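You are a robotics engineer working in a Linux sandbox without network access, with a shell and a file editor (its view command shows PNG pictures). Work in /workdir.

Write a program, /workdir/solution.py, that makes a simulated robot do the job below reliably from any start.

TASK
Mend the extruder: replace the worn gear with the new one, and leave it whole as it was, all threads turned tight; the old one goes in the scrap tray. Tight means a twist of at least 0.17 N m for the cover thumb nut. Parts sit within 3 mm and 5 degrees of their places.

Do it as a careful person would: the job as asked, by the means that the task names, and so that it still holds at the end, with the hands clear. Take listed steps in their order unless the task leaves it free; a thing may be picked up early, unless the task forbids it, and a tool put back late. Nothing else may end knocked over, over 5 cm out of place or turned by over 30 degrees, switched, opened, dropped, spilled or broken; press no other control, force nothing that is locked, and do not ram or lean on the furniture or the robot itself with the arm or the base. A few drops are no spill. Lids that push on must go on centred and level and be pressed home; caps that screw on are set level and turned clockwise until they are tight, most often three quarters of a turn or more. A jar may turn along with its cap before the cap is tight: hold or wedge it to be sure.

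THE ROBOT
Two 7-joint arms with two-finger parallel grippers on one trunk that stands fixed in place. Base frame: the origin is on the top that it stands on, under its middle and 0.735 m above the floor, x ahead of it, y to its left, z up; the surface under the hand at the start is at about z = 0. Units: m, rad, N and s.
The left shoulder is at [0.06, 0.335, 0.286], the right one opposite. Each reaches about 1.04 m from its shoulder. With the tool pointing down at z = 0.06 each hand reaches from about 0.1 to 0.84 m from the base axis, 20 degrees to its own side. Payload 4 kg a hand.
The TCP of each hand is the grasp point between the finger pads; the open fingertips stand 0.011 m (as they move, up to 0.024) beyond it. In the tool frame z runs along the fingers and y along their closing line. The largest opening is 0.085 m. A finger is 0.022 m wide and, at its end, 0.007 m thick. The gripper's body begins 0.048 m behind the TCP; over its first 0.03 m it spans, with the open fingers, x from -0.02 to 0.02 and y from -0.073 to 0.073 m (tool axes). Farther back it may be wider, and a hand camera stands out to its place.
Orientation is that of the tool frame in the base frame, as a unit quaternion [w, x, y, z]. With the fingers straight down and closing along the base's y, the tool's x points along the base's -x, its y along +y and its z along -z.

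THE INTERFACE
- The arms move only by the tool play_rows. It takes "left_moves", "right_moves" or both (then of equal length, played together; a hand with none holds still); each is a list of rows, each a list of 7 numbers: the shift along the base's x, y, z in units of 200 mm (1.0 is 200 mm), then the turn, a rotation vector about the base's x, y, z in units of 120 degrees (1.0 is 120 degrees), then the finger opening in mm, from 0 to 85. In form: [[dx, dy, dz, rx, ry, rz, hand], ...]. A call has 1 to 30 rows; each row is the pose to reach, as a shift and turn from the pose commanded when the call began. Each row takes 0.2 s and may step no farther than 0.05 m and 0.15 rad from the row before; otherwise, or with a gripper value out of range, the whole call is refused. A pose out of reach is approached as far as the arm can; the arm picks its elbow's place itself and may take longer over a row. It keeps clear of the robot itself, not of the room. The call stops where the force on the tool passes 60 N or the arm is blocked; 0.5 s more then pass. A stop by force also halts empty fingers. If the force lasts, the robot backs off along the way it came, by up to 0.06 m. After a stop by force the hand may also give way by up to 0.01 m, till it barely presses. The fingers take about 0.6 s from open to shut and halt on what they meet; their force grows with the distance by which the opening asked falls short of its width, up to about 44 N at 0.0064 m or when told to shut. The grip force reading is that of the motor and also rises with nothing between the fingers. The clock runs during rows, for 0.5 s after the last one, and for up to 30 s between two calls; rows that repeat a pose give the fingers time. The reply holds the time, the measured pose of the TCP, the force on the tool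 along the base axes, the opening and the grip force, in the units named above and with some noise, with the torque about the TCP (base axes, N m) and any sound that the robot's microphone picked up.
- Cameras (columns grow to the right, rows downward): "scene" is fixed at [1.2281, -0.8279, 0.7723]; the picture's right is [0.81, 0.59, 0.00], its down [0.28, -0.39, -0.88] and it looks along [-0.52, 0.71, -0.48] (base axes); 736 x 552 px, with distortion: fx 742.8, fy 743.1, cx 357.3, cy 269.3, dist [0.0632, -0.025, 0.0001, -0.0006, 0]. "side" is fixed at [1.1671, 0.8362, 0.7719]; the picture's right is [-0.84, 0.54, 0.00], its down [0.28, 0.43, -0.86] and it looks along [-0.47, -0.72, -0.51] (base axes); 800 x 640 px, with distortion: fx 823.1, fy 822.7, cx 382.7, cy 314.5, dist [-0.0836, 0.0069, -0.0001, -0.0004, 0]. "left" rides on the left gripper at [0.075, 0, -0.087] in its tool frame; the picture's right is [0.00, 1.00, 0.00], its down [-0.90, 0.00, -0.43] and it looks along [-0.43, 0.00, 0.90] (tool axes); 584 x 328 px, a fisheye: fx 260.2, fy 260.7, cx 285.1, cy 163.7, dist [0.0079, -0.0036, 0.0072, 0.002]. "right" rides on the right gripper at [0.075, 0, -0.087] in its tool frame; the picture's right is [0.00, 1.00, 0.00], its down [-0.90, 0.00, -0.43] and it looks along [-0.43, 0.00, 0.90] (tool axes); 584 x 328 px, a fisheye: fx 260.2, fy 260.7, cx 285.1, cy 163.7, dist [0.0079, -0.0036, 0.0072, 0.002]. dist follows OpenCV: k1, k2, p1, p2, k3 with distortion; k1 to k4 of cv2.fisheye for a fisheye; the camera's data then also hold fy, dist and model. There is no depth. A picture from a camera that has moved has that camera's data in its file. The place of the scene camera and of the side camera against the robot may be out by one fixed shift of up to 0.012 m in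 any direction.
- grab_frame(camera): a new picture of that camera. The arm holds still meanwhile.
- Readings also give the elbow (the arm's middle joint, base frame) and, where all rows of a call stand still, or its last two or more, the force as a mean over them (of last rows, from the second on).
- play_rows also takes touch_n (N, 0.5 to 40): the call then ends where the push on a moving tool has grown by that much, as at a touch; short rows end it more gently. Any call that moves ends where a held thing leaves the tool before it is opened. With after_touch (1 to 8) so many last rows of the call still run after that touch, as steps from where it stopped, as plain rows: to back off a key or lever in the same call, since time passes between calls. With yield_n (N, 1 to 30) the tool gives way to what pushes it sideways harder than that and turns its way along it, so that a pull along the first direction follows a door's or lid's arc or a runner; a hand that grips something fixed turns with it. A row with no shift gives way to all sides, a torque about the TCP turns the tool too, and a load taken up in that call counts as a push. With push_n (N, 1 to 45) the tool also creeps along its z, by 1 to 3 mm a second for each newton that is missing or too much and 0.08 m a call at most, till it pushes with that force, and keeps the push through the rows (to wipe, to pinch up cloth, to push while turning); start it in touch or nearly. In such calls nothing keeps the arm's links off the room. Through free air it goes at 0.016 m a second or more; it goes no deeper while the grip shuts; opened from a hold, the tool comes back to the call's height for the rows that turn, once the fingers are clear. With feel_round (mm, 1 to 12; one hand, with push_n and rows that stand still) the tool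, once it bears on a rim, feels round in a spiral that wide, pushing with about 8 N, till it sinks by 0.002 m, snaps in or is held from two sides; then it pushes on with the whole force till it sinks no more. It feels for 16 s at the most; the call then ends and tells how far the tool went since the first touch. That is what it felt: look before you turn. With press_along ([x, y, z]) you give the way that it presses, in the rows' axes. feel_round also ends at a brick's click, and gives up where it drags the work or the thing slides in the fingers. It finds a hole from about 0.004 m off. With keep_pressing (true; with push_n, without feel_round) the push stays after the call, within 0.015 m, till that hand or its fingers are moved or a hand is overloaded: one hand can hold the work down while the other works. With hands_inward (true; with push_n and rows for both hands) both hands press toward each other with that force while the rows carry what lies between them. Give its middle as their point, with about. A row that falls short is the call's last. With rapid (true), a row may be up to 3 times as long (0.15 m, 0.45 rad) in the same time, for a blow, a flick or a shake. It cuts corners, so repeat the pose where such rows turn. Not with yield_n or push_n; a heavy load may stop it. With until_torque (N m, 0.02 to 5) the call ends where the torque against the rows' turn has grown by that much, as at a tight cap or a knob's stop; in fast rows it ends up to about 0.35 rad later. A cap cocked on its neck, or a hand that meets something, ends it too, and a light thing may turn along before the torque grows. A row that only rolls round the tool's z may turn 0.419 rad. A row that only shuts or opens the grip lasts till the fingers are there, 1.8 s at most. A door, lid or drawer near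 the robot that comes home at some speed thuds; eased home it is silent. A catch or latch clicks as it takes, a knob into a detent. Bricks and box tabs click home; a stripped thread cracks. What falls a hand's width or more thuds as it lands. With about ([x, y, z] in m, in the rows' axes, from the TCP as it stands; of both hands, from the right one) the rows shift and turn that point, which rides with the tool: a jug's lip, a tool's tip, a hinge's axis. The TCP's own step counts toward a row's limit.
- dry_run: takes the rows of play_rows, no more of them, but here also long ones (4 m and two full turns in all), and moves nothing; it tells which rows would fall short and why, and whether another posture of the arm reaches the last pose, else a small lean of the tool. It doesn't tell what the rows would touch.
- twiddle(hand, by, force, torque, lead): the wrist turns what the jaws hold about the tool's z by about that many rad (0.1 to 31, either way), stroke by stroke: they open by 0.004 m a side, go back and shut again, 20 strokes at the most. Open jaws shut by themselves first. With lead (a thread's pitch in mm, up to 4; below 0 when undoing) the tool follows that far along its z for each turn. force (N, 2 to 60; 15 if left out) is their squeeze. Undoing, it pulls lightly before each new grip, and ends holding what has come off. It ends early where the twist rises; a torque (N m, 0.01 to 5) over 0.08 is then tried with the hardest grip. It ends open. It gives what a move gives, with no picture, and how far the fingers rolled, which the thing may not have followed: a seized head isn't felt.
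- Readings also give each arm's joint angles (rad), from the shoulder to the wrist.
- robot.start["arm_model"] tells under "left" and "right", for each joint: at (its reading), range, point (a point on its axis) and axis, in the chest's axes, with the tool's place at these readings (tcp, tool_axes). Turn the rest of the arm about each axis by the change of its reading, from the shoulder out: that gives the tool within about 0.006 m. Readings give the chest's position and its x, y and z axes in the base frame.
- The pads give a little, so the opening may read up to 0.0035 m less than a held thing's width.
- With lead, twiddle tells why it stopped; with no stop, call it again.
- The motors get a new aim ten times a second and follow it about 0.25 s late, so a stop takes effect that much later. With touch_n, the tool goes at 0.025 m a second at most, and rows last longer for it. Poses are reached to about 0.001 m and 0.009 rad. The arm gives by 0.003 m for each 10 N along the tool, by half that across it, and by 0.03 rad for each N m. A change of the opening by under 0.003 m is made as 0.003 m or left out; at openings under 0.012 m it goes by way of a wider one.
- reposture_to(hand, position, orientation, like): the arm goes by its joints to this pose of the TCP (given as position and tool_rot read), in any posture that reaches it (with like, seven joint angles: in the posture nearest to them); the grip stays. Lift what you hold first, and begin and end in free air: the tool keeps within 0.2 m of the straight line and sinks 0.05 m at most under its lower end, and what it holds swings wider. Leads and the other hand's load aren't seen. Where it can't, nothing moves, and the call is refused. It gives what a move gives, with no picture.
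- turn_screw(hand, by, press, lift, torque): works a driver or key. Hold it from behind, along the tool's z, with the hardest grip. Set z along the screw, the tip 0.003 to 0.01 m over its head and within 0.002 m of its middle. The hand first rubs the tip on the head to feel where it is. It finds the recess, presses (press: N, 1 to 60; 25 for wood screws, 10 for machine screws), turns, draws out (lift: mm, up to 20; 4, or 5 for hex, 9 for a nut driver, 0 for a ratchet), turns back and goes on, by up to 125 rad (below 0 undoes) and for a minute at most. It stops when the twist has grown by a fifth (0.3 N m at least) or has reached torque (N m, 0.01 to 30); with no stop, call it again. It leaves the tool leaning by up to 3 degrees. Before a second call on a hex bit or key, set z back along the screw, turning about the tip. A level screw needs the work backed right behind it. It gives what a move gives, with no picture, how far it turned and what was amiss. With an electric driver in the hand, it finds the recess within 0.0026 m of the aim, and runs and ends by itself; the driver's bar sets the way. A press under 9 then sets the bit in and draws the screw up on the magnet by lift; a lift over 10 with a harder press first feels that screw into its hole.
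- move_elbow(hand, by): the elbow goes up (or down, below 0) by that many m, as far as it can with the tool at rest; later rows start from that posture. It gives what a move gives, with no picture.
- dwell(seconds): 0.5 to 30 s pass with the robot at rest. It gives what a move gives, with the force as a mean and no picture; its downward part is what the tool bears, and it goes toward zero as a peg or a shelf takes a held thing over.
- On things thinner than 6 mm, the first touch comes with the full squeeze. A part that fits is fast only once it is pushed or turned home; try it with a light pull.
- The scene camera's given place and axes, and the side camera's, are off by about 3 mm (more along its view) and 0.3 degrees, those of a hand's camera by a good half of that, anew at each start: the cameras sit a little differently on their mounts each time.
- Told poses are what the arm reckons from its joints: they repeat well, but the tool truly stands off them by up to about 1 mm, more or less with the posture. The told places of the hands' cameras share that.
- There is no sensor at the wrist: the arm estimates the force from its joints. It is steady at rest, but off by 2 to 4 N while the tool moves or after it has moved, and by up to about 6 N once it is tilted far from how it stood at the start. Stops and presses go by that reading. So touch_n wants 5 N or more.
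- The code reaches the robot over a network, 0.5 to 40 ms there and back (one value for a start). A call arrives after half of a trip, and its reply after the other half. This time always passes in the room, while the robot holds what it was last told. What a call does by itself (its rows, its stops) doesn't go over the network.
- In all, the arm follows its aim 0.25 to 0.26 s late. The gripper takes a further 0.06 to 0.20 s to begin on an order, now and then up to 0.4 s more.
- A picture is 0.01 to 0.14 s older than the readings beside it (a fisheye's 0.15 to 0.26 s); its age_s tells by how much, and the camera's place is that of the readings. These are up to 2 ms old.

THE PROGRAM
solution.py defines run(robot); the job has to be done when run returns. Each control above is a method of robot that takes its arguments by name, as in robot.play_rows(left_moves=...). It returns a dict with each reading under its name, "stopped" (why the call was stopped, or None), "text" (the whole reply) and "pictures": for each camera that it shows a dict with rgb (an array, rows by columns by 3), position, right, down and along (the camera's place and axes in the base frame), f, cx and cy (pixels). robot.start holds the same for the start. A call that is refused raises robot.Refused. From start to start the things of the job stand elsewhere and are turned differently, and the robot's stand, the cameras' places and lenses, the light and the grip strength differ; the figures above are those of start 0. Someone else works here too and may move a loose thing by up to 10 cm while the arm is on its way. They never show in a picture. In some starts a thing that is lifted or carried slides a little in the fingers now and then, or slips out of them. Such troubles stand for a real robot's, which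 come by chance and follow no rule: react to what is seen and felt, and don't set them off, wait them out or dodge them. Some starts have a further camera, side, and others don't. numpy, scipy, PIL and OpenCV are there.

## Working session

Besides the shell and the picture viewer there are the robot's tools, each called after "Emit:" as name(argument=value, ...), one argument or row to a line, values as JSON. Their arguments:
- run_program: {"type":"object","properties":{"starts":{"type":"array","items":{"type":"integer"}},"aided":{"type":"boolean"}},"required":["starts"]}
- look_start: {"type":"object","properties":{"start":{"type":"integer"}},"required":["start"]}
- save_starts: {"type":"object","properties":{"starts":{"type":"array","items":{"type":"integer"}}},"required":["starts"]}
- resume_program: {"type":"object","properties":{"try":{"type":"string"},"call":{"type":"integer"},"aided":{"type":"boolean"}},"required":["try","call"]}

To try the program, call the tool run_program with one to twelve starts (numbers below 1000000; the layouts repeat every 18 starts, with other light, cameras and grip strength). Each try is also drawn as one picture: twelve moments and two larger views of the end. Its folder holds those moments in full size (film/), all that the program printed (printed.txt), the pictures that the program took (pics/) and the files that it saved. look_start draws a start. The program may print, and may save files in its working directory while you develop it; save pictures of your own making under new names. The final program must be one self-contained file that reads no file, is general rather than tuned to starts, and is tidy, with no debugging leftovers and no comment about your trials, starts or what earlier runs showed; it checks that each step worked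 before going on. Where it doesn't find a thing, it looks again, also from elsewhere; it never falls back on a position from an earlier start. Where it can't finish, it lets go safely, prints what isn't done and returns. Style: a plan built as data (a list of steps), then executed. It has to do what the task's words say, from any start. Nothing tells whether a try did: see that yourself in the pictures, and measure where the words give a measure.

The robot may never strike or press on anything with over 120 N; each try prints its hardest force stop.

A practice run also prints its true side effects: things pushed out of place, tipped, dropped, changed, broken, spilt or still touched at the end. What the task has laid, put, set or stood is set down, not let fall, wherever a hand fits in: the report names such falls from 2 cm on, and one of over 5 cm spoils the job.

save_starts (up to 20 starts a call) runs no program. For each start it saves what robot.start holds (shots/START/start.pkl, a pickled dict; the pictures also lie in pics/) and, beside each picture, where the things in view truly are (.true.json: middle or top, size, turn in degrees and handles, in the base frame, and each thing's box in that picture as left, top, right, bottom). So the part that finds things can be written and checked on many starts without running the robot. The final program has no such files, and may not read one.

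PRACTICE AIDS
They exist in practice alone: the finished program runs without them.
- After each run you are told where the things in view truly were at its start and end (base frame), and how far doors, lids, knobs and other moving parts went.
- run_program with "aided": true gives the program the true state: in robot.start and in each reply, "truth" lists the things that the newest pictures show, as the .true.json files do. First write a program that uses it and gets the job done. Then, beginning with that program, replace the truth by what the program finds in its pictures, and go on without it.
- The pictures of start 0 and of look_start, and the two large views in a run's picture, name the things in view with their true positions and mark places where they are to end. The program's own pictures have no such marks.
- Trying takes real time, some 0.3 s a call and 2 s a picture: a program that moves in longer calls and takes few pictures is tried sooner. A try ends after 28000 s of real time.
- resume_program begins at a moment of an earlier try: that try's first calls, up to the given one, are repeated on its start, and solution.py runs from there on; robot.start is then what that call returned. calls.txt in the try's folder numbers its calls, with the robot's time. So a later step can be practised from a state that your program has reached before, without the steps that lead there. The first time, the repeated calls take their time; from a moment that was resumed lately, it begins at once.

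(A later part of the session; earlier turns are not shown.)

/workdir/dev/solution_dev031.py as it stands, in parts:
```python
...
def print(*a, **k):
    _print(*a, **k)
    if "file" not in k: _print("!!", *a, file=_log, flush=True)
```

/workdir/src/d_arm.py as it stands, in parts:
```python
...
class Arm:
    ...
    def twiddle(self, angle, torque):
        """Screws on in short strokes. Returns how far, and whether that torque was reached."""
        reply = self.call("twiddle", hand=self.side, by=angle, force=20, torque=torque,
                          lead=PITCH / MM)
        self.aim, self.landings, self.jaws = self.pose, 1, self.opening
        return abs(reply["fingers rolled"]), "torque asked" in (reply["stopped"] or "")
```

Emit:
resume_program(
  try="031_start2026",
  call=80,
  aided=true,
)

```text
start 2026: the program ran to its end; ended at 185 s after 27 calls; force stops 0; side effects: extruder nut0 is still touched; picture: runs/036_start2026/film.png
truly, at the start (base frame, m): new gear middle [0.462, -0.02, 0.024], turned -156.0 degrees; idler arm middle [0.58, -0.099, 0.086], turned 90.0 degrees; shaft bearing middle [0.57, -0.12, 0.099], turned 90.0 degrees; gear cover middle [0.57, -0.12, 0.098], turned 90.0 degrees; cover thumb nut middle [0.57, -0.172, 0.108], turned 90.0 degrees; cover thumb nut middle [0.57, -0.068, 0.108], turned 90.0 degrees; worn gear middle [0.57, -0.12, 0.082], turned 90.0 degrees; extruder scrap top [0.573, 0.082, 0.015], turned 106.0 degrees; scrap tray middle [0.573, 0.082, 0.023], turned 106.0 degrees; leaflet middle [0.296, -0.137, 0.133], turned 90.0 degrees; extruder body middle [0.57, -0.12, 0.059], turned 90.0 degrees; extruder service board middle [0.57, -0.12, 0.011], turned 90.0 degrees
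truly, at the end (base frame, m): new gear middle [0.462, -0.02, 0.024], turned -156.0 degrees; idler arm middle [0.579, -0.099, 0.086], turned 90.0 degrees; shaft bearing middle [0.57, -0.12, 0.099], turned 90.0 degrees; gear cover middle [0.57, -0.12, 0.098], turned 90.0 degrees; cover thumb nut middle [0.57, -0.172, 0.149], turned -25.0 degrees; cover thumb nut middle [0.57, -0.068, 0.108], turned 90.0 degrees; worn gear middle [0.57, -0.12, 0.082], turned 90.0 degrees; extruder scrap top [0.573, 0.082, 0.015], turned 106.0 degrees; extruder body middle [0.57, -0.12, 0.059], turned 90.0 degrees; extruder service board middle [0.57, -0.12, 0.011], turned 90.0 degrees; leaflet middle [0.296, -0.137, 0.133], turned 90.0 degrees; scrap tray middle [0.573, 0.082, 0.023], turned 106.0 degrees
start told [ 569.7 -172.6  168.1] yaw 12 true-told [ -0.7   0.6 -19.1] in hand [ -0.6   0.7 -19.1] tilt 0 q [-0.25  0.95 -1.18  1.38  0.87  1.37  2.42] F [0.2, 0.1, -1.9]
back told [ 570.1 -172.   168.3] yaw -47 true-told [ -1.1   1.  -18.3] in hand [ -1.5  -0.1 -18.3] tilt 0 q [ 0.04  0.7  -0.46  1.38  0.32  1.13  1.78] F [0.2, 0.2, -0.8]
back told [ 569.6 -172.3  167.7] yaw -105 true-told [  0.4   1.3 -18.7] in hand [ -1.4   0.  -18.7] tilt 0 q [ 0.48  0.66  0.32  1.41 -0.22  1.11  1.18] F [0.3, 0.2, -0.9]
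back told [ 569.2 -172.2  167.8] yaw -164 true-told [  0.8   1.2 -18.8] in hand [ -1.2  -0.9 -18.8] tilt 0 q [ 0.85  0.85  1.08  1.42 -0.75  1.32  0.56] F [1.1, 0.0, -1.5]
back told [ 569.2 -172.1  167.8] yaw 138 true-told [  0.8   0.1 -18.8] in hand [ -0.5  -0.6 -18.8] tilt 1 q [ 0.92  0.96  1.31  1.43 -0.93  1.44 -0.35] F [1.1, 1.0, -0.4]
back told [ 569.6 -171.9  168.1] yaw 80 true-told [ -0.6  -0.1 -18.1] in hand [ -0.2   0.6 -18.1] tilt 0 q [ 0.95  1.08  1.51  1.43 -1.08  1.58 -1.28] F [1.3, 0.7, -0.8]
fwd  told [ 569.5 -172.3  168.1] yaw 138 true-told [  0.5   0.3 -18.1] in hand [ -0.3  -0.5 -18.1] tilt 0 q [ 0.74  0.75  0.82  1.42 -0.56  1.22 -0.59] F [-0.4, 0.9, -1.6]
fwd  told [ 569.9 -172.3  168.6] yaw -164 true-told [  1.1   0.3 -18.6] in hand [ -1.1   0.1 -18.6] tilt 1 q [ 0.33  0.65  0.05  1.4  -0.04  1.1   0.02] F [0.2, 1.1, -1.4]
fwd  told [ 569.6 -172.6  168.1] yaw -105 true-told [  0.4   1.6 -19.1] in hand [ -1.7   0.  -19.1] tilt 0 q [-0.09  0.76 -0.72  1.38  0.51  1.19  0.63] F [0.1, 0.8, -1.2]
fwd  told [ 569.8 -172.4  167.9] yaw -47 true-told [ -0.8   1.4 -18.9] in hand [ -1.5   0.4 -18.9] tilt 0 q [-0.28  1.08 -1.4   1.37  1.06  1.52  1.3 ] F [1.2, 0.4, -0.5]
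fwd  told [ 569.8 -172.6  167.6] yaw 12 true-told [ -0.8   0.6 -18.6] in hand [ -0.7   0.8 -18.6] tilt 0 q [-0.29  1.19 -1.57  1.37  1.2   1.65  2.25] F [0.4, 1.0, -1.8]
long back told [ 569.6 -172.4  168. ] yaw 79 true-told [ -0.6  -0.6 -18. ] in hand [ -0.7   0.5 -18. ] tilt 0 q [ 0.91  0.93  1.26  1.43 -0.88  1.41 -1.4 ] F [0.0, -0.4, -1.7]
long fwd told [ 569.5 -171.7  167.2] yaw 12 true-told [ -1.5   0.7 -19.2] in hand [ -1.3   1.  -19.2] tilt 0 q [-0.28  1.04 -1.33  1.37  1.    1.47  2.34] F [0.7, 0.6, -1.0]
long back told [ 569.8 -172.   167.9] yaw 80 true-told [  0.2   0.  -18.9] in hand [ -0.   -0.3 -18.9] tilt 0 q [ 0.9   0.93  1.25  1.42 -0.88  1.42 -1.39] F [0.7, 0.6, -0.5]
```

```bash
cd /workdir; cat runs/035_start2027/printed.txt runs/036_start2026/printed.txt | cut -c1-200
```

```text
start told [ 568.8 -124.5  168.4] yaw 14 true-told [ -6.8  -1.5 -21.4] in hand [ -7.    0.2 -21.4] tilt 0 q [-0.13  0.96 -1.12  1.31  0.84  1.38  2.43] F [-1.9, 0.5, 0.1]
back told [ 569.4 -123.9  168.5] yaw -44 true-told [ -4.4   5.9 -19.5] in hand [ -7.2   1.1 -19.5] tilt 0 q [ 0.17  0.72 -0.4   1.32  0.28  1.15  1.78] F [-2.8, -1.2, 0.0]
back told [ 568.4 -123.6  168.3] yaw -102 true-told [  2.6   7.6 -19.3] in hand [ -8.    0.9 -19.3] tilt 0 q [ 0.6   0.7   0.38  1.34 -0.26  1.15  1.17] F [-0.6, 0.1, -0.2]
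back told [ 568.8 -123.8  168.1] yaw -161 true-told [  7.2   4.8 -18.1] in hand [ -8.3  -2.2 -18.1] tilt 1 q [ 0.93  0.9   1.13  1.36 -0.81  1.37  0.53] F [-2.4, -2.7, 1.7]
back told [ 568.6 -124.1  168.3] yaw 141 true-told [  6.4  -1.9 -16.3] in hand [ -6.1  -2.6 -16.3] tilt 1 q [ 0.99  1.04  1.41  1.36 -1.02  1.54 -0.36] F [-1.4, 0.2, 0.0]
back told [ 569.  -123.9  168.5] yaw 82 true-told [  0.   -3.1 -16.5] in hand [ -3.1  -0.5 -16.5] tilt 0 q [ 1.    1.14  1.57  1.36 -1.15  1.66 -1.33] F [-1.7, 0.0, 1.7]
fwd  told [ 568.4 -123.6  168.2] yaw 141 true-told [  6.6  -1.4 -16.2] in hand [ -6.   -3.1 -16.2] tilt 1 q [ 0.85  0.81  0.92  1.36 -0.64  1.28 -0.6 ] F [-1.9, -0.4, 2.4]
fwd  told [ 569.1 -124.2  167.8] yaw -161 true-told [  7.9   3.2 -16.8] in hand [ -8.5  -0.5 -16.8] tilt 0 q [ 0.46  0.68  0.14  1.34 -0.1   1.13  0.02] F [-1.0, 0.5, 2.5]
fwd  told [ 569.  -124.6  168.5] yaw -103 true-told [  2.    7.6 -18.5] in hand [ -7.9   0.3 -18.5] tilt 0 q [ 0.06  0.77 -0.62  1.31  0.45  1.2   0.64] F [-0.1, 0.2, 2.3]
fwd  told [ 568.7 -123.6  168.2] yaw -44 true-told [ -4.7   4.6 -19.2] in hand [ -6.6   0.1 -19.2] tilt 0 q [-0.16  1.06 -1.32  1.31  1.01  1.49  1.32] F [-1.3, 0.8, -0.1]
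fwd  told [ 568.7 -124.6  168.1] yaw 14 true-told [ -6.7  -1.4 -19.1] in hand [ -6.9   0.4 -19.1] tilt 1 q [-0.18  1.16 -1.5   1.31  1.16  1.61  2.27] F [0.5, -1.1, -0.4]
long back told [ 568.7 -124.5  168.2] yaw 82 true-told [  0.3  -3.5 -16.2] in hand [ -3.4  -0.7 -16.2] tilt 1 q [ 0.96  0.95  1.24  1.36 -0.89  1.43 -1.46] F [-1.1, 0.0, 2.5]
long fwd told [ 568.6 -124.2  168.7] yaw 14 true-told [ -6.6  -0.8 -18.7] in hand [ -6.6   0.8 -18.7] tilt 1 q [-0.15  1.   -1.22  1.31  0.92  1.43  2.38] F [-1.7, -1.1, 1.8]
long back told [ 569.1 -123.8  167.9] yaw 82 true-told [ -0.1  -4.2 -16.9] in hand [ -4.2  -0.5 -16.9] tilt 0 q [ 0.97  0.98  1.29  1.36 -0.93  1.47 -1.43] F [0.4, 3.1, 1.2]
start told [ 569.7 -172.6  168.1] yaw 12 true-told [ -0.7   0.6 -19.1] in hand [ -0.6   0.7 -19.1] tilt 0 q [-0.25  0.95 -1.18  1.38  0.87  1.37  2.42] F [0.2, 0.1, -1.9]
back told [ 570.1 -172.   168.3] yaw -47 true-told [ -1.1   1.  -18.3] in hand [ -1.5  -0.1 -18.3] tilt 0 q [ 0.04  0.7  -0.46  1.38  0.32  1.13  1.78] F [0.2, 0.2, -0.8]
back told [ 569.6 -172.3  167.7] yaw -105 true-told [  0.4   1.3 -18.7] in hand [ -1.4   0.  -18.7] tilt 0 q [ 0.48  0.66  0.32  1.41 -0.22  1.11  1.18] F [0.3, 0.2, -0.9]
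back told [ 569.2 -172.2  167.8] yaw -164 true-told [  0.8   1.2 -18.8] in hand [ -1.2  -0.9 -18.8] tilt 0 q [ 0.85  0.85  1.08  1.42 -0.75  1.32  0.56] F [1.1, 0.0, -1.5]
back told [ 569.2 -172.1  167.8] yaw 138 true-told [  0.8   0.1 -18.8] in hand [ -0.5  -0.6 -18.8] tilt 1 q [ 0.92  0.96  1.31  1.43 -0.93  1.44 -0.35] F [1.1, 1.0, -0.4]
back told [ 569.6 -171.9  168.1] yaw 80 true-told [ -0.6  -0.1 -18.1] in hand [ -0.2   0.6 -18.1] tilt 0 q [ 0.95  1.08  1.51  1.43 -1.08  1.58 -1.28] F [1.3, 0.7, -0.8]
fwd  told [ 569.5 -172.3  168.1] yaw 138 true-told [  0.5   0.3 -18.1] in hand [ -0.3  -0.5 -18.1] tilt 0 q [ 0.74  0.75  0.82  1.42 -0.56  1.22 -0.59] F [-0.4, 0.9, -1.6]
fwd  told [ 569.9 -172.3  168.6] yaw -164 true-told [  1.1   0.3 -18.6] in hand [ -1.1   0.1 -18.6] tilt 1 q [ 0.33  0.65  0.05  1.4  -0.04  1.1   0.02] F [0.2, 1.1, -1.4]
fwd  told [ 569.6 -172.6  168.1] yaw -105 true-told [  0.4   1.6 -19.1] in hand [ -1.7   0.  -19.1] tilt 0 q [-0.09  0.76 -0.72  1.38  0.51  1.19  0.63] F [0.1, 0.8, -1.2]
fwd  told [ 569.8 -172.4  167.9] yaw -47 true-told [ -0.8   1.4 -18.9] in hand [ -1.5   0.4 -18.9] tilt 0 q [-0.28  1.08 -1.4   1.37  1.06  1.52  1.3 ] F [1.2, 0.4, -0.5]
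fwd  told [ 569.8 -172.6  167.6] yaw 12 true-told [ -0.8   0.6 -18.6] in hand [ -0.7   0.8 -18.6] tilt 0 q [-0.29  1.19 -1.57  1.37  1.2   1.65  2.25] F [0.4, 1.0, -1.8]
long back told [ 569.6 -172.4  168. ] yaw 79 true-told [ -0.6  -0.6 -18. ] in hand [ -0.7   0.5 -18. ] tilt 0 q [ 0.91  0.93  1.26  1.43 -0.88  1.41 -1.4 ] F [0.0, -0.4, -1.7]
long fwd told [ 569.5 -171.7  167.2] yaw 12 true-told [ -1.5   0.7 -19.2] in hand [ -1.3   1.  -19.2] tilt 0 q [-0.28  1.04 -1.33  1.37  1.    1.47  2.34] F [0.7, 0.6, -1.0]
long back told [ 569.8 -172.   167.9] yaw 80 true-told [  0.2   0.  -18.9] in hand [ -0.   -0.3 -18.9] tilt 0 q [ 0.9   0.93  1.25  1.42 -0.88  1.42 -1.39] F [0.7, 0.6, -0.5]
```

```bash
cd /workdir; ls dev; for d in runs/00[0-9]_* runs/01[0-7]_*; do n=$(grep -c twiddle $d/calls.txt 2>/dev/null); [ "$n" != 0 ] && echo $d $n $(wc -l < $d/calls.txt); done; grep -h "'by': 3.0" runs/031_start202[3-6]/log.txt | cut -c1-330 | head -8
```

```text
cal0.npy
cal0.pkl
cal9.pkl
cal9_away.pkl
cal9_base.pkl
cal9_clip.5.pkl
cal9_clip.pkl
cal9_sil.pkl
coverz.py
e1.py
e2.py
e3.py
e4.py
e5.py
e6.py
e7.py
f1.py
f1.sh
f2.py
f2.sh
f3.py
f4.py
f5.py
f6.py
f7.py
f8.py
g1.py
g2.py
g3.py
g4.py
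g5.py
geo.py
inject.py
lg
lib0.py
lib1.py
mkx.py
scores.sh
sol_011.py
sol_016.py
solution_dev031.py
src_011
strokes.py
t1.py
t10.py
t11.py
t12.py
t2.py
t3.py
t4.py
t5.py
t6.py
t7.py
t8.py
t9.py
tr.py
tugs.py
vp.py
vt.py
vw.py
x.py
x1.py
x2.py
runs/003_start0 4 20
runs/004_start0 8 33
runs/008_start0 1 363
runs/010_start0 2 428
runs/010_start2 2 414
runs/011_start1 2 399
runs/011_start11 2 386
runs/011_start13 2 620
runs/011_start14 8 415
runs/011_start3 2 377
runs/011_start5 6 473
runs/011_start6 2 440
runs/011_start7 2 397
runs/011_start8 2 416
runs/011_start9 2 388
runs/013_start10 6 465
runs/013_start12 1 854
runs/016_start12 2 467
runs/016_start14 9 535
runs/016_start15 3 479
runs/016_start16 7 497
runs/016_start17 8 473
runs/016_start2 5 492
runs/016_start4 3 474
runs/016_start6 4 473
runs/017_start14 4 531
  #368 t=566.7 r screw_down<outer {'hand': 'right', 'by': 3.0, 'force': 20, 'torque': 0.25, 'lead': 1.0} (570.9 -123.9 126.8) yaw76.5 tilt0.1 F(2 0 -0) Tz0.06 o=35.5/0 w=-2.12 ez=0.60 ['fingers rolled: 3.002', 'strokes: 2']
  #402 t=667.3 r screw_down<outer {'hand': 'right', 'by': 3.0, 'force': 20, 'torque': 0.25, 'lead': 1.0} (569.6 -121.8 126.2) yaw-166.4 tilt0.3 F(1 -1 -1) Tz-0.09 o=36.9/0 w=-0.61 ez=0.56 ['fingers rolled: 0.384', 'strokes: 2', 'stopped: the twist at the wrist rose to the torque asked for']
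  #477 t=817.1 r screw_down<outer {'hand': 'right', 'by': 3.0, 'force': 20, 'torque': 0.25, 'lead': 1.0} (570.9 -18.2 127.9) yaw-88.5 tilt0.2 F(1 -1 -1) Tz-0.18 o=37.2/0 w=0.88 ez=0.56 ['fingers rolled: 0.017', 'strokes: 2', 'stopped: the twist at the wrist rose to the torque asked for']
  #377 t=600.9 r screw_down<outer {'hand': 'right', 'by': 3.0, 'force': 20, 'torque': 0.25, 'lead': 1.0} (571.1 -172.3 127.3) yaw108.9 tilt0.1 F(-1 0 -1) Tz-0.01 o=36.0/0 w=-1.43 ez=0.61 ['fingers rolled: 3.002', 'strokes: 2']
  #401 t=665.3 r screw_down<outer {'hand': 'right', 'by': 3.0, 'force': 20, 'torque': 0.25, 'lead': 1.0} (570.7 -172.6 127.6) yaw-112.7 tilt0.4 F(-1 1 0) Tz-0.12 o=37.2/0 w=0.32 ez=0.55 ['fingers rolled: 0.017', 'strokes: 2', 'stopped: the twist at the wrist rose to the torque asked for']
  #439 t=718.8 r screw_down<outer {'hand': 'right', 'by': 3.0, 'force': 20, 'torque': 0.25, 'lead': 1.0} (569.1 -68.4 127.3) yaw101.4 tilt0.1 F(-0 1 -0) Tz-0.02 o=36.0/0 w=-1.62 ez=0.58 ['fingers rolled: 3.002', 'strokes: 2']
  #453 t=754.7 r screw_down<outer {'hand': 'right', 'by': 3.0, 'force': 20, 'torque': 0.25, 'lead': 1.0} (569.2 -68.1 127.1) yaw85.9 tilt0.1 F(-0 1 0) Tz-0.07 o=36.0/0 w=-2.02 ez=0.58 ['fingers rolled: 3.002', 'strokes: 2']
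  #462 t=781.0 r screw_down<outer {'hand': 'right', 'by': 3.0, 'force': 20, 'torque': 0.25, 'lead': 1.0} (569.2 -68.5 127.4) yaw78.4 tilt0.1 F(0 0 -1) Tz-0.07 o=37.2/0 w=-2.23 ez=0.59 ['fingers rolled: 3.002', 'strokes: 2']
```

```bash
cd /workdir; for d in runs/003_start0 runs/004_start0; do ls $d | head -8 | tr '\n' ' '; echo; cat $d/printed.txt | cut -c1-260 | head -40; done
```

```text
a0.pkl a1.pkl b0.pkl b1.pkl b2.pkl b3.pkl calls.txt film 
[go] t=1.6 p=[0.4501, 0.3003, 0.3497] rv=[-0.11, 0.11, 0.11] F=[0.1, 0.1, -1.1] T=[0.1, -0.07, -0.07] open=0.0852 gf=0.1 j7=2.953 ez=0.696 stop=None
[go] t=4.5 p=[0.5706, -0.1223, 0.25] rv=[-0.13, 0.38, -90.0] F=[0.6, 0.4, -0.1] T=[-0.19, -0.05, -0.11] open=0.0363 gf=0.1 j7=1.04 ez=0.6217 stop=None
[go] t=5.8 p=[0.5696, -0.1217, 0.1507] rv=[0.0, -0.25, -89.84] F=[0.6, -0.6, -0.9] T=[0.07, -0.03, -0.04] open=0.0363 gf=0.1 j7=1.0 ez=0.6 stop=None
[go] t=7.8 p=[0.5696, -0.1221, 0.1277] rv=[0.0, -0.25, -89.84] F=[-0.4, 0.1, -0.9] T=[0.07, -0.13, 0.0] open=0.0363 gf=0.0 j7=0.993 ez=0.5922 stop=None
[jaw0] t=9.5 p=[0.5699, -0.1219, 0.1271] rv=[0.13, -0.38, -89.92] F=[0.0, 1.6, -0.5] T=[-0.19, -0.35, -0.04] open=0.0249 gf=43.6 j7=0.991 ez=0.5922 stop=None
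[jaw33] t=11.1 p=[0.57, -0.122, 0.127] rv=[0.13, 0.13, -89.92] F=[-0.2, 0.7, 0.3] T=[0.0, -0.09, -0.08] open=0.0336 gf=0.1 j7=0.998 ez=0.5921 stop=None
[twiddle {'by': -6.28, 'force': 30, 'torque': 0.5, 'lead': -1.0}] t=51.6 p=[0.57, -0.1224, 0.1288] rv=[-0.13, -0.13, -90.65] F=[0.3, -0.3, -0.3] T=[0.08, 0.03, -0.04] open=0.0375 gf=0.0 j7=0.979 ez=0.592 stop=None
      ['fingers rolled: -6.283', 'strokes: 4']
      keys {'fingers rolled': -6.283, 'strokes': 4}
      TRUE cover thumb nut [0.57, -0.122, 0.109] 89.0 0 [0.102, 0.116]
      TRUE cover thumb nut [0.57, -0.018, 0.108] 90.0 0 [0.101, 0.115]
[twiddle {'by': -6.28, 'force': 30, 'torque': 0.5, 'lead': -1.0}] t=92.2 p=[0.57, -0.1218, 0.1298] rv=[-0.51, -0.0, -90.4] F=[0.8, -0.3, -0.9] T=[-0.06, -0.05, 0.08] open=0.0375 gf=0.0 j7=0.983 ez=0.5911 stop=None
      ['fingers rolled: -6.283', 'strokes: 4']
      keys {'fingers rolled': -6.283, 'strokes': 4}
      TRUE cover thumb nut [0.57, -0.122, 0.11] 89.0 0 [0.103, 0.117]
      TRUE cover thumb nut [0.57, -0.018, 0.108] 90.0 0 [0.101, 0.115]
[twiddle {'by': -6.28, 'force': 30, 'torque': 0.5, 'lead': -1.0}] t=132.8 p=[0.57, -0.1216, 0.1312] rv=[-0.64, -0.0, -90.65] F=[-0.5, -1.2, 1.1] T=[0.18, -0.15, -0.12] open=0.0375 gf=0.0 j7=0.976 ez=0.5911 stop=None
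      ['fingers rolled: -6.283', 'strokes: 4']
      keys {'fingers rolled': -6.283, 'strokes': 4}
      TRUE cover thumb nut [0.57, -0.122, 0.111] 88.0 0 [0.104, 0.118]
      TRUE cover thumb nut [0.57, -0.018, 0.108] 90.0 0 [0.101, 0.115]
[twiddle {'by': -6.28, 'force': 30, 'torque': 0.5, 'lead': -1.0}] t=173.6 p=[0.57, -0.1222, 0.1324] rv=[-0.77, 0.13, -91.13] F=[0.2, 0.4, -0.1] T=[-0.02, -0.05, 0.04] open=0.0375 gf=0.0 j7=0.97 ez=0.5911 stop=None
      ['fingers rolled: -6.283', 'strokes: 4']
      keys {'fingers rolled': -6.283, 'strokes': 4}
      TRUE cover thumb nut [0.57, -0.122, 0.112] 87.0 0 [0.105, 0.119]
      TRUE cover thumb nut [0.57, -0.018, 0.108] 90.0 0 [0.101, 0.115]
b0.pkl b1.pkl calls.txt film film.png pics printed.txt solution.py 
[go] t=174.8 p=[0.5701, -0.122, 0.1323] rv=[-0.25, 0.13, -90.16] F=[0.6, -0.5, 0.8] T=[0.09, 0.04, -0.04] open=0.0375 gf=0.1 j7=0.984 ez=0.5921 stop=None
[twiddle {'by': -3.14, 'force': 30, 'torque': 0.5, 'lead': -1.0}] t=199.3 p=[0.5699, -0.1223, 0.1323] rv=[-0.13, 0.51, -89.84] F=[0.2, -0.2, 0.8] T=[0.06, -0.06, -0.06] open=0.0375 gf=0.0 j7=0.995 ez=0.5909 stop=None
      ['fingers rolled: -3.142', 'strokes: 3']
      keys {'fingers rolled': -3.142, 'strokes': 3}
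      TRUE cover thumb nut [0.57, -0.122, 0.112] -93.0 0 [0.105, 0.119]
      TRUE cover thumb nut [0.57, -0.018, 0.108] 90.0 0 [0.101, 0.115]
[twiddle {'by': -3.14, 'force': 30, 'torque': 0.5, 'lead': -1.0}] t=223.8 p=[0.5699, -0.1219, 0.1328] rv=[-0.25, 0.76, -89.59] F=[1.1, -1.3, 0.9] T=[0.2, 0.1, -0.04] open=0.0375 gf=0.1 j7=1.0 ez=0.591 stop=None
      ['fingers rolled: -3.142', 'strokes: 3']
      keys {'fingers rolled': -3.142, 'strokes': 3}
      TRUE cover thumb nut [0.57, -0.122, 0.113] 86.0 0 [0.106, 0.12]
      TRUE cover thumb nut [0.57, -0.018, 0.108] 90.0 0 [0.101, 0.115]
[twiddle {'by': -3.14, 'force': 30, 'torque': 0.5, 'lead': -1.0}] t=248.1 p=[0.5703, -0.1221, 0.1333] rv=[-0.64, 0.89, -89.67] F=[0.1, -0.5, 0.1] T=[0.06, -0.05, -0.08] open=0.0375 gf=0.0 j7=1.002 ez=0.5901 stop=None
      ['fingers rolled: -3.142', 'strokes: 3']
      keys {'fingers rolled': -3.142, 'strokes': 3}
      TRUE cover thumb nut [0.57, -0.122, 0.113] -95.0 0 [0.106, 0.12]
      TRUE cover thumb nut [0.57, -0.018, 0.108] 90.0 0 [0.101, 0.115]
[twiddle {'by': -3.14, 'force': 30, 'torque': 0.5, 'lead': -1.0}] t=270.6 p=[0.5697, -0.1226, 0.1387] rv=[-0.76, 1.14, -89.51] F=[-0.8, 0.1, -1.4] T=[0.0, -0.2, -0.1] open=0.0249 gf=44.2 j7=1.009 ez=0.5911 stop=it has come off its thread and is still held
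      ['fingers rolled: -3.142', 'strokes: 3', 'stopped: it has come off its thread and is still held']
      keys {'fingers rolled': -3.142, 'strokes': 3}
      TRUE cover thumb nut [0.569, -0.122, 0.118] 84.0 0 [0.111, 0.126]
      TRUE cover thumb nut [0.57, -0.018, 0.108] 90.0 0 [0.101, 0.115]
[rel] t=272.0 p=[0.5701, -0.1222, 0.1592] rv=[-0.64, 1.27, -89.51] F=[0.4, -1.4, 0.0] T=[0.31, 0.06, -0.09] open=0.0249 gf=43.8 j7=1.016 ez=0.598 stop=None
      TRUE cover thumb nut [0.569, -0.122, 0.139] 84.0 0 [0.132, 0.146]
      TRUE cover thumb nut [0.57, -0.018, 0.108] 90.0 0 [0.101, 0.115]
```

```bash
cd /workdir; cat > solution.py <<'EOF'
import numpy as np
from scipy.spatial.transform import Rotation
def run(robot):
    S = dict(robot.start)
    def show(tag, rep):
        S.update(rep)
        extra = [l for l in rep["text"].split("\n") if not l.startswith(("left_", "right_", "chest", "t:")) and "joints allow" not in l and l.strip()]
        S.update(robot.grab_frame(camera="right")); r = S
        p = np.array(r["right_position"]); w,x,y,z = r["right_tool_rot"]
        R = Rotation.from_quat([x,y,z,w]).as_matrix() @ np.diag([-1.,1,-1])
        t = min((t for t in r["truth"] if "thumb" in t["name"]), key=lambda t: np.linalg.norm(np.array(t["centre"])-p))
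        b = [t for t in r["truth"] if "cover" in t["name"] and "nut" not in t["name"]]
        print(tag, r["t"], "told", np.round(p*1000,1), "yaw %.0f"%np.degrees(np.arctan2(R[1,0],R[0,0])), "nut", t["centre"], t["yaw"], "cover", b and (b[0]["centre"], b[0]["yaw"]), "q", np.round(r["right_joint angles"],2), "o", r["right_opening"], extra)
    show("down", robot.play_rows(right_moves=[[0,0,-0.030*min(i,6)/6/0.2,0,0,0,38] for i in range(1,8)]))
    for k in range(6):
        rep = robot.twiddle(hand="right", by=-9.42, force=20, torque=0.6, lead=-1); show("twiddle", rep)
        if rep["stopped"]: break
EOF
```

```text
(no output)
```

Emit:
resume_program(
  try="033_start2027",
  call=24,
  aided=true,
)

```text
start 2027: the program ran to its end; ended at 204 s after 8 calls; force stops 0; side effects: extruder nut0 is still touched; picture: runs/037_start2027/film.png
truly, at the start (base frame, m): new gear middle [0.47, -0.12, 0.024], turned 94.0 degrees; idler arm middle [0.58, -0.049, 0.086], turned 90.0 degrees; shaft bearing middle [0.57, -0.07, 0.099], turned 90.0 degrees; gear cover middle [0.57, -0.07, 0.098], turned 90.0 degrees; cover thumb nut middle [0.57, -0.122, 0.108], turned 90.0 degrees; cover thumb nut middle [0.57, -0.018, 0.108], turned 90.0 degrees; worn gear middle [0.57, -0.07, 0.082], turned 90.0 degrees; extruder scrap top [0.542, 0.114, 0.015], turned -118.0 degrees; scrap tray middle [0.542, 0.114, 0.023], turned -118.0 degrees; leaflet middle [0.266, -0.084, 0.133], turned 90.0 degrees; extruder body middle [0.57, -0.07, 0.059], turned 90.0 degrees; extruder service board middle [0.57, -0.07, 0.011], turned 90.0 degrees
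truly, at the end (base frame, m): new gear middle [0.47, -0.12, 0.024], turned 94.0 degrees; idler arm middle [0.579, -0.049, 0.086], turned 90.0 degrees; shaft bearing middle [0.569, -0.07, 0.099], turned 90.0 degrees; gear cover middle [0.569, -0.07, 0.098], turned 90.0 degrees; cover thumb nut middle [0.57, -0.122, 0.112], turned -142.0 degrees; cover thumb nut middle [0.569, -0.018, 0.108], turned 90.0 degrees; worn gear middle [0.569, -0.07, 0.082], turned 90.0 degrees; extruder scrap top [0.542, 0.114, 0.015], turned -118.0 degrees; extruder body middle [0.569, -0.07, 0.059], turned 90.0 degrees; extruder service board middle [0.57, -0.07, 0.011], turned 90.0 degrees; scrap tray middle [0.542, 0.114, 0.023], turned -118.0 degrees; leaflet middle [0.266, -0.084, 0.133], turned 90.0 degrees
down 36.1 told [ 568.5 -123.9  126.7] yaw -90 nut [0.57, -0.122, 0.108] 90.0 cover ([0.57, -0.07, 0.098], 90.0) q [-0.04  0.89 -0.83  1.37  0.67  1.17  0.71] o 0.0385 []
twiddle 92.2 told [ 569.2 -121.8  131.6] yaw -90 nut [0.57, -0.122, 0.109] -90.0 cover ([0.57, -0.07, 0.098], 90.0) q [ 0.11  0.8  -0.52  1.35  0.41  1.1   0.88] o 0.0363 ['fingers rolled: -9.425', 'strokes: 5']
twiddle 148.1 told [ 569.3 -122.1  135.9] yaw -91 nut [0.57, -0.122, 0.111] 88.0 cover ([0.57, -0.07, 0.098], 90.0) q [ 0.17  0.77 -0.41  1.34  0.32  1.11  0.94] o 0.0376 ['fingers rolled: -9.425', 'strokes: 5']
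twiddle 203.6 told [ 570.4 -120.7  143.1] yaw -141 nut [0.57, -0.122, 0.112] -142.0 cover ([0.569, -0.07, 0.098], 90.0) q [ 0.31  0.73 -0.14  1.34  0.11  1.09  0.21] o 0.0 ['fingers rolled: -8.552', 'strokes: 4', 'stopped: the grip shut on nothing']
```

```bash
cd /workdir; cat runs/037_start2027/printed.txt | cut -c1-300
```

```text
down 36.1 told [ 568.5 -123.9  126.7] yaw -90 nut [0.57, -0.122, 0.108] 90.0 cover ([0.57, -0.07, 0.098], 90.0) q [-0.04  0.89 -0.83  1.37  0.67  1.17  0.71] o 0.0385 []
twiddle 92.2 told [ 569.2 -121.8  131.6] yaw -90 nut [0.57, -0.122, 0.109] -90.0 cover ([0.57, -0.07, 0.098], 90.0) q [ 0.11  0.8  -0.52  1.35  0.41  1.1   0.88] o 0.0363 ['fingers rolled: -9.425', 'strokes: 5']
twiddle 148.1 told [ 569.3 -122.1  135.9] yaw -91 nut [0.57, -0.122, 0.111] 88.0 cover ([0.57, -0.07, 0.098], 90.0) q [ 0.17  0.77 -0.41  1.34  0.32  1.11  0.94] o 0.0376 ['fingers rolled: -9.425', 'strokes: 5']
twiddle 203.6 told [ 570.4 -120.7  143.1] yaw -141 nut [0.57, -0.122, 0.112] -142.0 cover ([0.569, -0.07, 0.098], 90.0) q [ 0.31  0.73 -0.14  1.34  0.11  1.09  0.21] o 0.0 ['fingers rolled: -8.552', 'strokes: 4', 'stopped: the grip shut on nothing']
```

```bash
cd /workdir; dev/lg 033_start2027 26 83 130 | grep -v "= tug"
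```

```text
  #26 r feel_down {8} (569.0 -123.8 126.2) yaw82.3 F(-1 2 4) Tz-0.07 o=38.5/0 w=-1.48 ez=0.53 
    = feel_down short -0.3
  #27 r set_jaws<close_on  (568.6 -123.7 126.3) yaw82.1 F(-4 0 4) Tz-0.06 o=24.4/40 w=-1.48 ez=0.53 
  #28 r roll<unscrew  (570.8 -122.1 130.0) yaw14.6 tilt0.8 F(1 5 4) Tz-0.13 o=24.4/40 w=2.32 ez=0.49 
  #29 r tug  (569.0 -123.2 130.1) yaw14.7 F(0 4 -9) Tz-0.09 o=24.4/40 w=2.33 ez=0.49 
  #30 r tug  (568.9 -123.2 130.1) yaw14.6 F(-2 3 0) Tz-0.10 o=24.4/40 w=2.33 ez=0.49 
  #31 r roll<unscrew  (568.4 -124.4 129.7) yaw14.7 F(-1 -1 -0) Tz-0.10 o=33.2/0 w=2.33 ez=0.49 
  #32 r roll  (568.8 -124.0 127.6) yaw14.6 F(-1 -0 2) Tz-0.04 o=33.2/0 w=2.33 ez=0.49 
  #33 r roll<unscrew  (568.9 -123.7 127.7) yaw81.9 F(-1 -0 -1) Tz-0.19 o=33.2/0 w=-1.46 ez=0.52 
  #34 r set_jaws<close_on  (567.1 -123.1 127.4) yaw81.9 F(-4 0 2) Tz-0.17 o=24.9/40 w=-1.46 ez=0.52 
  #35 r roll<unscrew  (571.0 -122.8 130.9) yaw14.3 tilt0.7 F(1 3 4) Tz-0.19 o=24.9/40 w=2.32 ez=0.49 
  #36 r tug  (568.1 -123.7 130.9) yaw14.4 F(-0 3 -12) Tz-0.25 o=24.9/40 w=2.33 ez=0.49 
  #37 r tug  (568.6 -123.9 130.9) yaw14.3 F(-3 0 -0) Tz-0.25 o=24.9/40 w=2.33 ez=0.49 
  #38 r roll<unscrew  (568.9 -124.0 131.1) yaw14.3 F(-1 -1 2) Tz-0.24 o=33.7/0 w=2.33 ez=0.49 
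  #39 r roll  (569.0 -124.0 128.5) yaw14.3 F(-2 -1 2) Tz-0.23 o=33.7/0 w=2.33 ez=0.49 
  #40 r roll<unscrew  (569.2 -123.6 128.7) yaw82.1 F(-1 -2 1) Tz0.01 o=33.7/0 w=-1.47 ez=0.52 
  #41 r set_jaws<close_on  (565.1 -123.1 128.5) yaw82.1 F(-8 -1 2) Tz-0.02 o=24.4/40 w=-1.47 ez=0.53 
  #42 r roll<unscrew  (569.3 -123.8 131.1) yaw14.3 F(-2 -2 7) Tz0.03 o=24.0/39 w=2.37 ez=0.51 
  #43 r tug  (568.3 -123.8 132.0) yaw14.3 F(-2 -1 -12) Tz-0.04 o=24.0/40 w=2.37 ez=0.51 
  #44 r tug  (569.1 -124.5 131.1) yaw14.3 F(-3 -3 -0) Tz0.03 o=24.0/40 w=2.37 ez=0.51 
  #45 r roll<unscrew  (569.2 -124.3 131.4) yaw14.3 F(-2 -1 0) Tz-0.01 o=34.1/0 w=2.38 ez=0.51 
  #46 r roll  (569.0 -124.2 129.1) yaw14.3 F(-2 1 1) Tz-0.09 o=34.1/0 w=2.37 ez=0.51 
  #47 r roll<unscrew  (569.0 -123.8 129.3) yaw82.0 F(-2 1 2) Tz-0.08 o=34.1/0 w=-1.47 ez=0.52 
  #48 r set_jaws<close_on  (565.6 -123.6 129.1) yaw82.0 tilt0.8 F(-8 1 3) Tz-0.11 o=24.4/40 w=-1.47 ez=0.53 
  #49 r roll<unscrew  (570.3 -124.1 132.1) yaw14.4 tilt0.7 F(2 -2 3) Tz-0.09 o=24.4/40 w=2.37 ez=0.51 
  #50 r tug  (569.2 -124.4 131.9) yaw14.5 F(2 1 -9) Tz-0.08 o=24.4/40 w=2.38 ez=0.51 
  #51 r tug  (569.3 -124.4 131.9) yaw14.4 F(2 -2 -1) Tz-0.07 o=24.4/40 w=2.38 ez=0.51 
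  #52 r roll<unscrew  (568.2 -123.9 132.0) yaw14.3 F(-0 -2 0) Tz-0.13 o=33.2/0 w=2.38 ez=0.51 
  #53 r roll  (568.3 -123.8 129.7) yaw14.3 F(-0 -2 3) Tz-0.14 o=33.2/0 w=2.38 ez=0.51 
  #54 r roll<unscrew  (568.8 -123.7 130.1) yaw82.1 F(-3 1 -0) Tz-0.03 o=33.2/0 w=-1.49 ez=0.53 
  #55 r set_jaws<close_on  (565.4 -123.2 129.6) yaw82.1 tilt0.5 F(-6 0 4) Tz-0.08 o=24.9/40 w=-1.49 ez=0.53 
  #56 r roll<unscrew  (572.3 -126.6 132.2) yaw14.0 tilt0.6 F(4 -5 3) Tz-0.11 o=24.4/40 w=2.33 ez=0.49 
  #57 r tug  (569.3 -127.1 132.7) yaw14.3 tilt0.5 F(3 -4 -5) Tz-0.11 o=24.4/39 w=2.33 ez=0.49 
  #58 r tug  (569.3 -127.3 132.4) yaw14.3 F(1 -5 2) Tz-0.09 o=24.4/40 w=2.33 ez=0.49 
  #59 r roll<unscrew  (569.3 -127.3 132.4) yaw14.4 F(1 -1 2) Tz-0.12 o=33.2/0 w=2.33 ez=0.49 
  #60 r roll  (569.0 -123.7 131.1) yaw14.4 F(2 0 1) Tz-0.15 o=33.2/0 w=2.33 ez=0.49 
  #61 r roll<unscrew  (569.0 -123.2 131.1) yaw82.3 F(0 0 -1) Tz-0.14 o=33.2/0 w=-1.47 ez=0.52 
  #62 r set_jaws<close_on  (565.4 -123.7 130.9) yaw82.1 tilt0.5 F(-7 -2 3) Tz-0.13 o=24.9/40 w=-1.47 ez=0.53 
  #63 r roll<unscrew  (572.0 -125.8 133.4) yaw14.0 tilt0.7 F(5 -2 5) Tz-0.04 o=24.9/39 w=2.39 ez=0.52 
  #64 r tug  (569.6 -126.1 133.2) yaw14.4 F(1 -2 -6) Tz-0.07 o=24.9/40 w=2.40 ez=0.52 
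  #65 r tug  (569.6 -126.1 133.2) yaw14.4 F(0 -2 2) Tz-0.04 o=24.9/39 w=2.40 ez=0.52 
  #66 r roll<unscrew  (568.9 -124.0 133.3) yaw14.4 F(-1 -1 1) Tz-0.07 o=33.7/0 w=2.40 ez=0.52 
  #67 r roll  (568.9 -124.1 131.5) yaw14.4 F(-1 -1 0) Tz-0.06 o=33.7/0 w=2.40 ez=0.52 
  #68 r roll<unscrew  (567.9 -124.0 131.9) yaw81.8 F(-4 -2 1) Tz-0.01 o=33.7/2 w=-1.44 ez=0.51 
  #69 r set_jaws<close_on  (566.1 -123.6 131.1) yaw82.0 F(-9 -1 1) Tz-0.10 o=24.0/40 w=-1.43 ez=0.51 
  #70 r roll<unscrew  (571.9 -123.0 134.2) yaw14.1 tilt0.7 F(3 1 3) Tz-0.15 o=24.0/40 w=2.34 ez=0.50 
  #71 r tug  (568.4 -124.1 134.2) yaw14.4 F(2 -1 -12) Tz-0.14 o=24.0/39 w=2.34 ez=0.50 
  #72 r tug  (568.3 -124.2 134.2) yaw14.4 F(-0 -3 -2) Tz-0.15 o=24.0/40 w=2.34 ez=0.50 
  #73 r roll<unscrew  (568.6 -124.0 134.4) yaw14.4 F(2 0 0) Tz-0.14 o=34.1/0 w=2.34 ez=0.50 
  #74 r roll  (568.5 -124.0 131.9) yaw14.4 F(-0 -2 0) Tz-0.05 o=34.1/0 w=2.34 ez=0.50 
  #75 r roll<unscrew  (566.4 -123.6 132.2) yaw82.0 F(-8 -2 3) Tz-0.09 o=34.8/3 w=-1.42 ez=0.51 
  #76 r set_jaws<close_on  (566.2 -123.4 132.0) yaw81.6 F(-5 -1 3) Tz-0.18 o=24.0/40 w=-1.43 ez=0.50 
  #77 r roll<unscrew  (572.1 -126.0 134.7) yaw13.7 tilt0.9 F(6 -4 4) Tz-0.09 o=24.0/40 w=2.37 ez=0.52 
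  #78 r tug  (568.6 -126.7 134.8) yaw13.8 tilt0.5 F(3 -5 -6) Tz-0.12 o=24.0/40 w=2.37 ez=0.52 
  #79 r tug  (568.6 -126.6 134.8) yaw13.8 tilt0.5 F(1 -6 2) Tz-0.11 o=24.0/39 w=2.37 ez=0.52 
  #80 r roll<unscrew  (568.5 -126.6 134.6) yaw13.6 tilt0.6 F(-0 -1 0) Tz-0.04 o=34.1/0 w=2.37 ez=0.52 
  #81 r roll  (569.3 -124.1 133.3) yaw14.5 F(-1 1 1) Tz0.04 o=34.1/0 w=2.38 ez=0.51 
  #82 r roll<unscrew  (567.3 -123.2 133.5) yaw81.8 F(-3 -1 1) Tz-0.03 o=34.3/1 w=-1.50 ez=0.53 
  #83 r set_jaws<close_on  (565.4 -123.2 133.2) yaw82.1 tilt0.7 F(-8 1 2) Tz-0.16 o=24.0/39 w=-1.49 ez=0.53 
```

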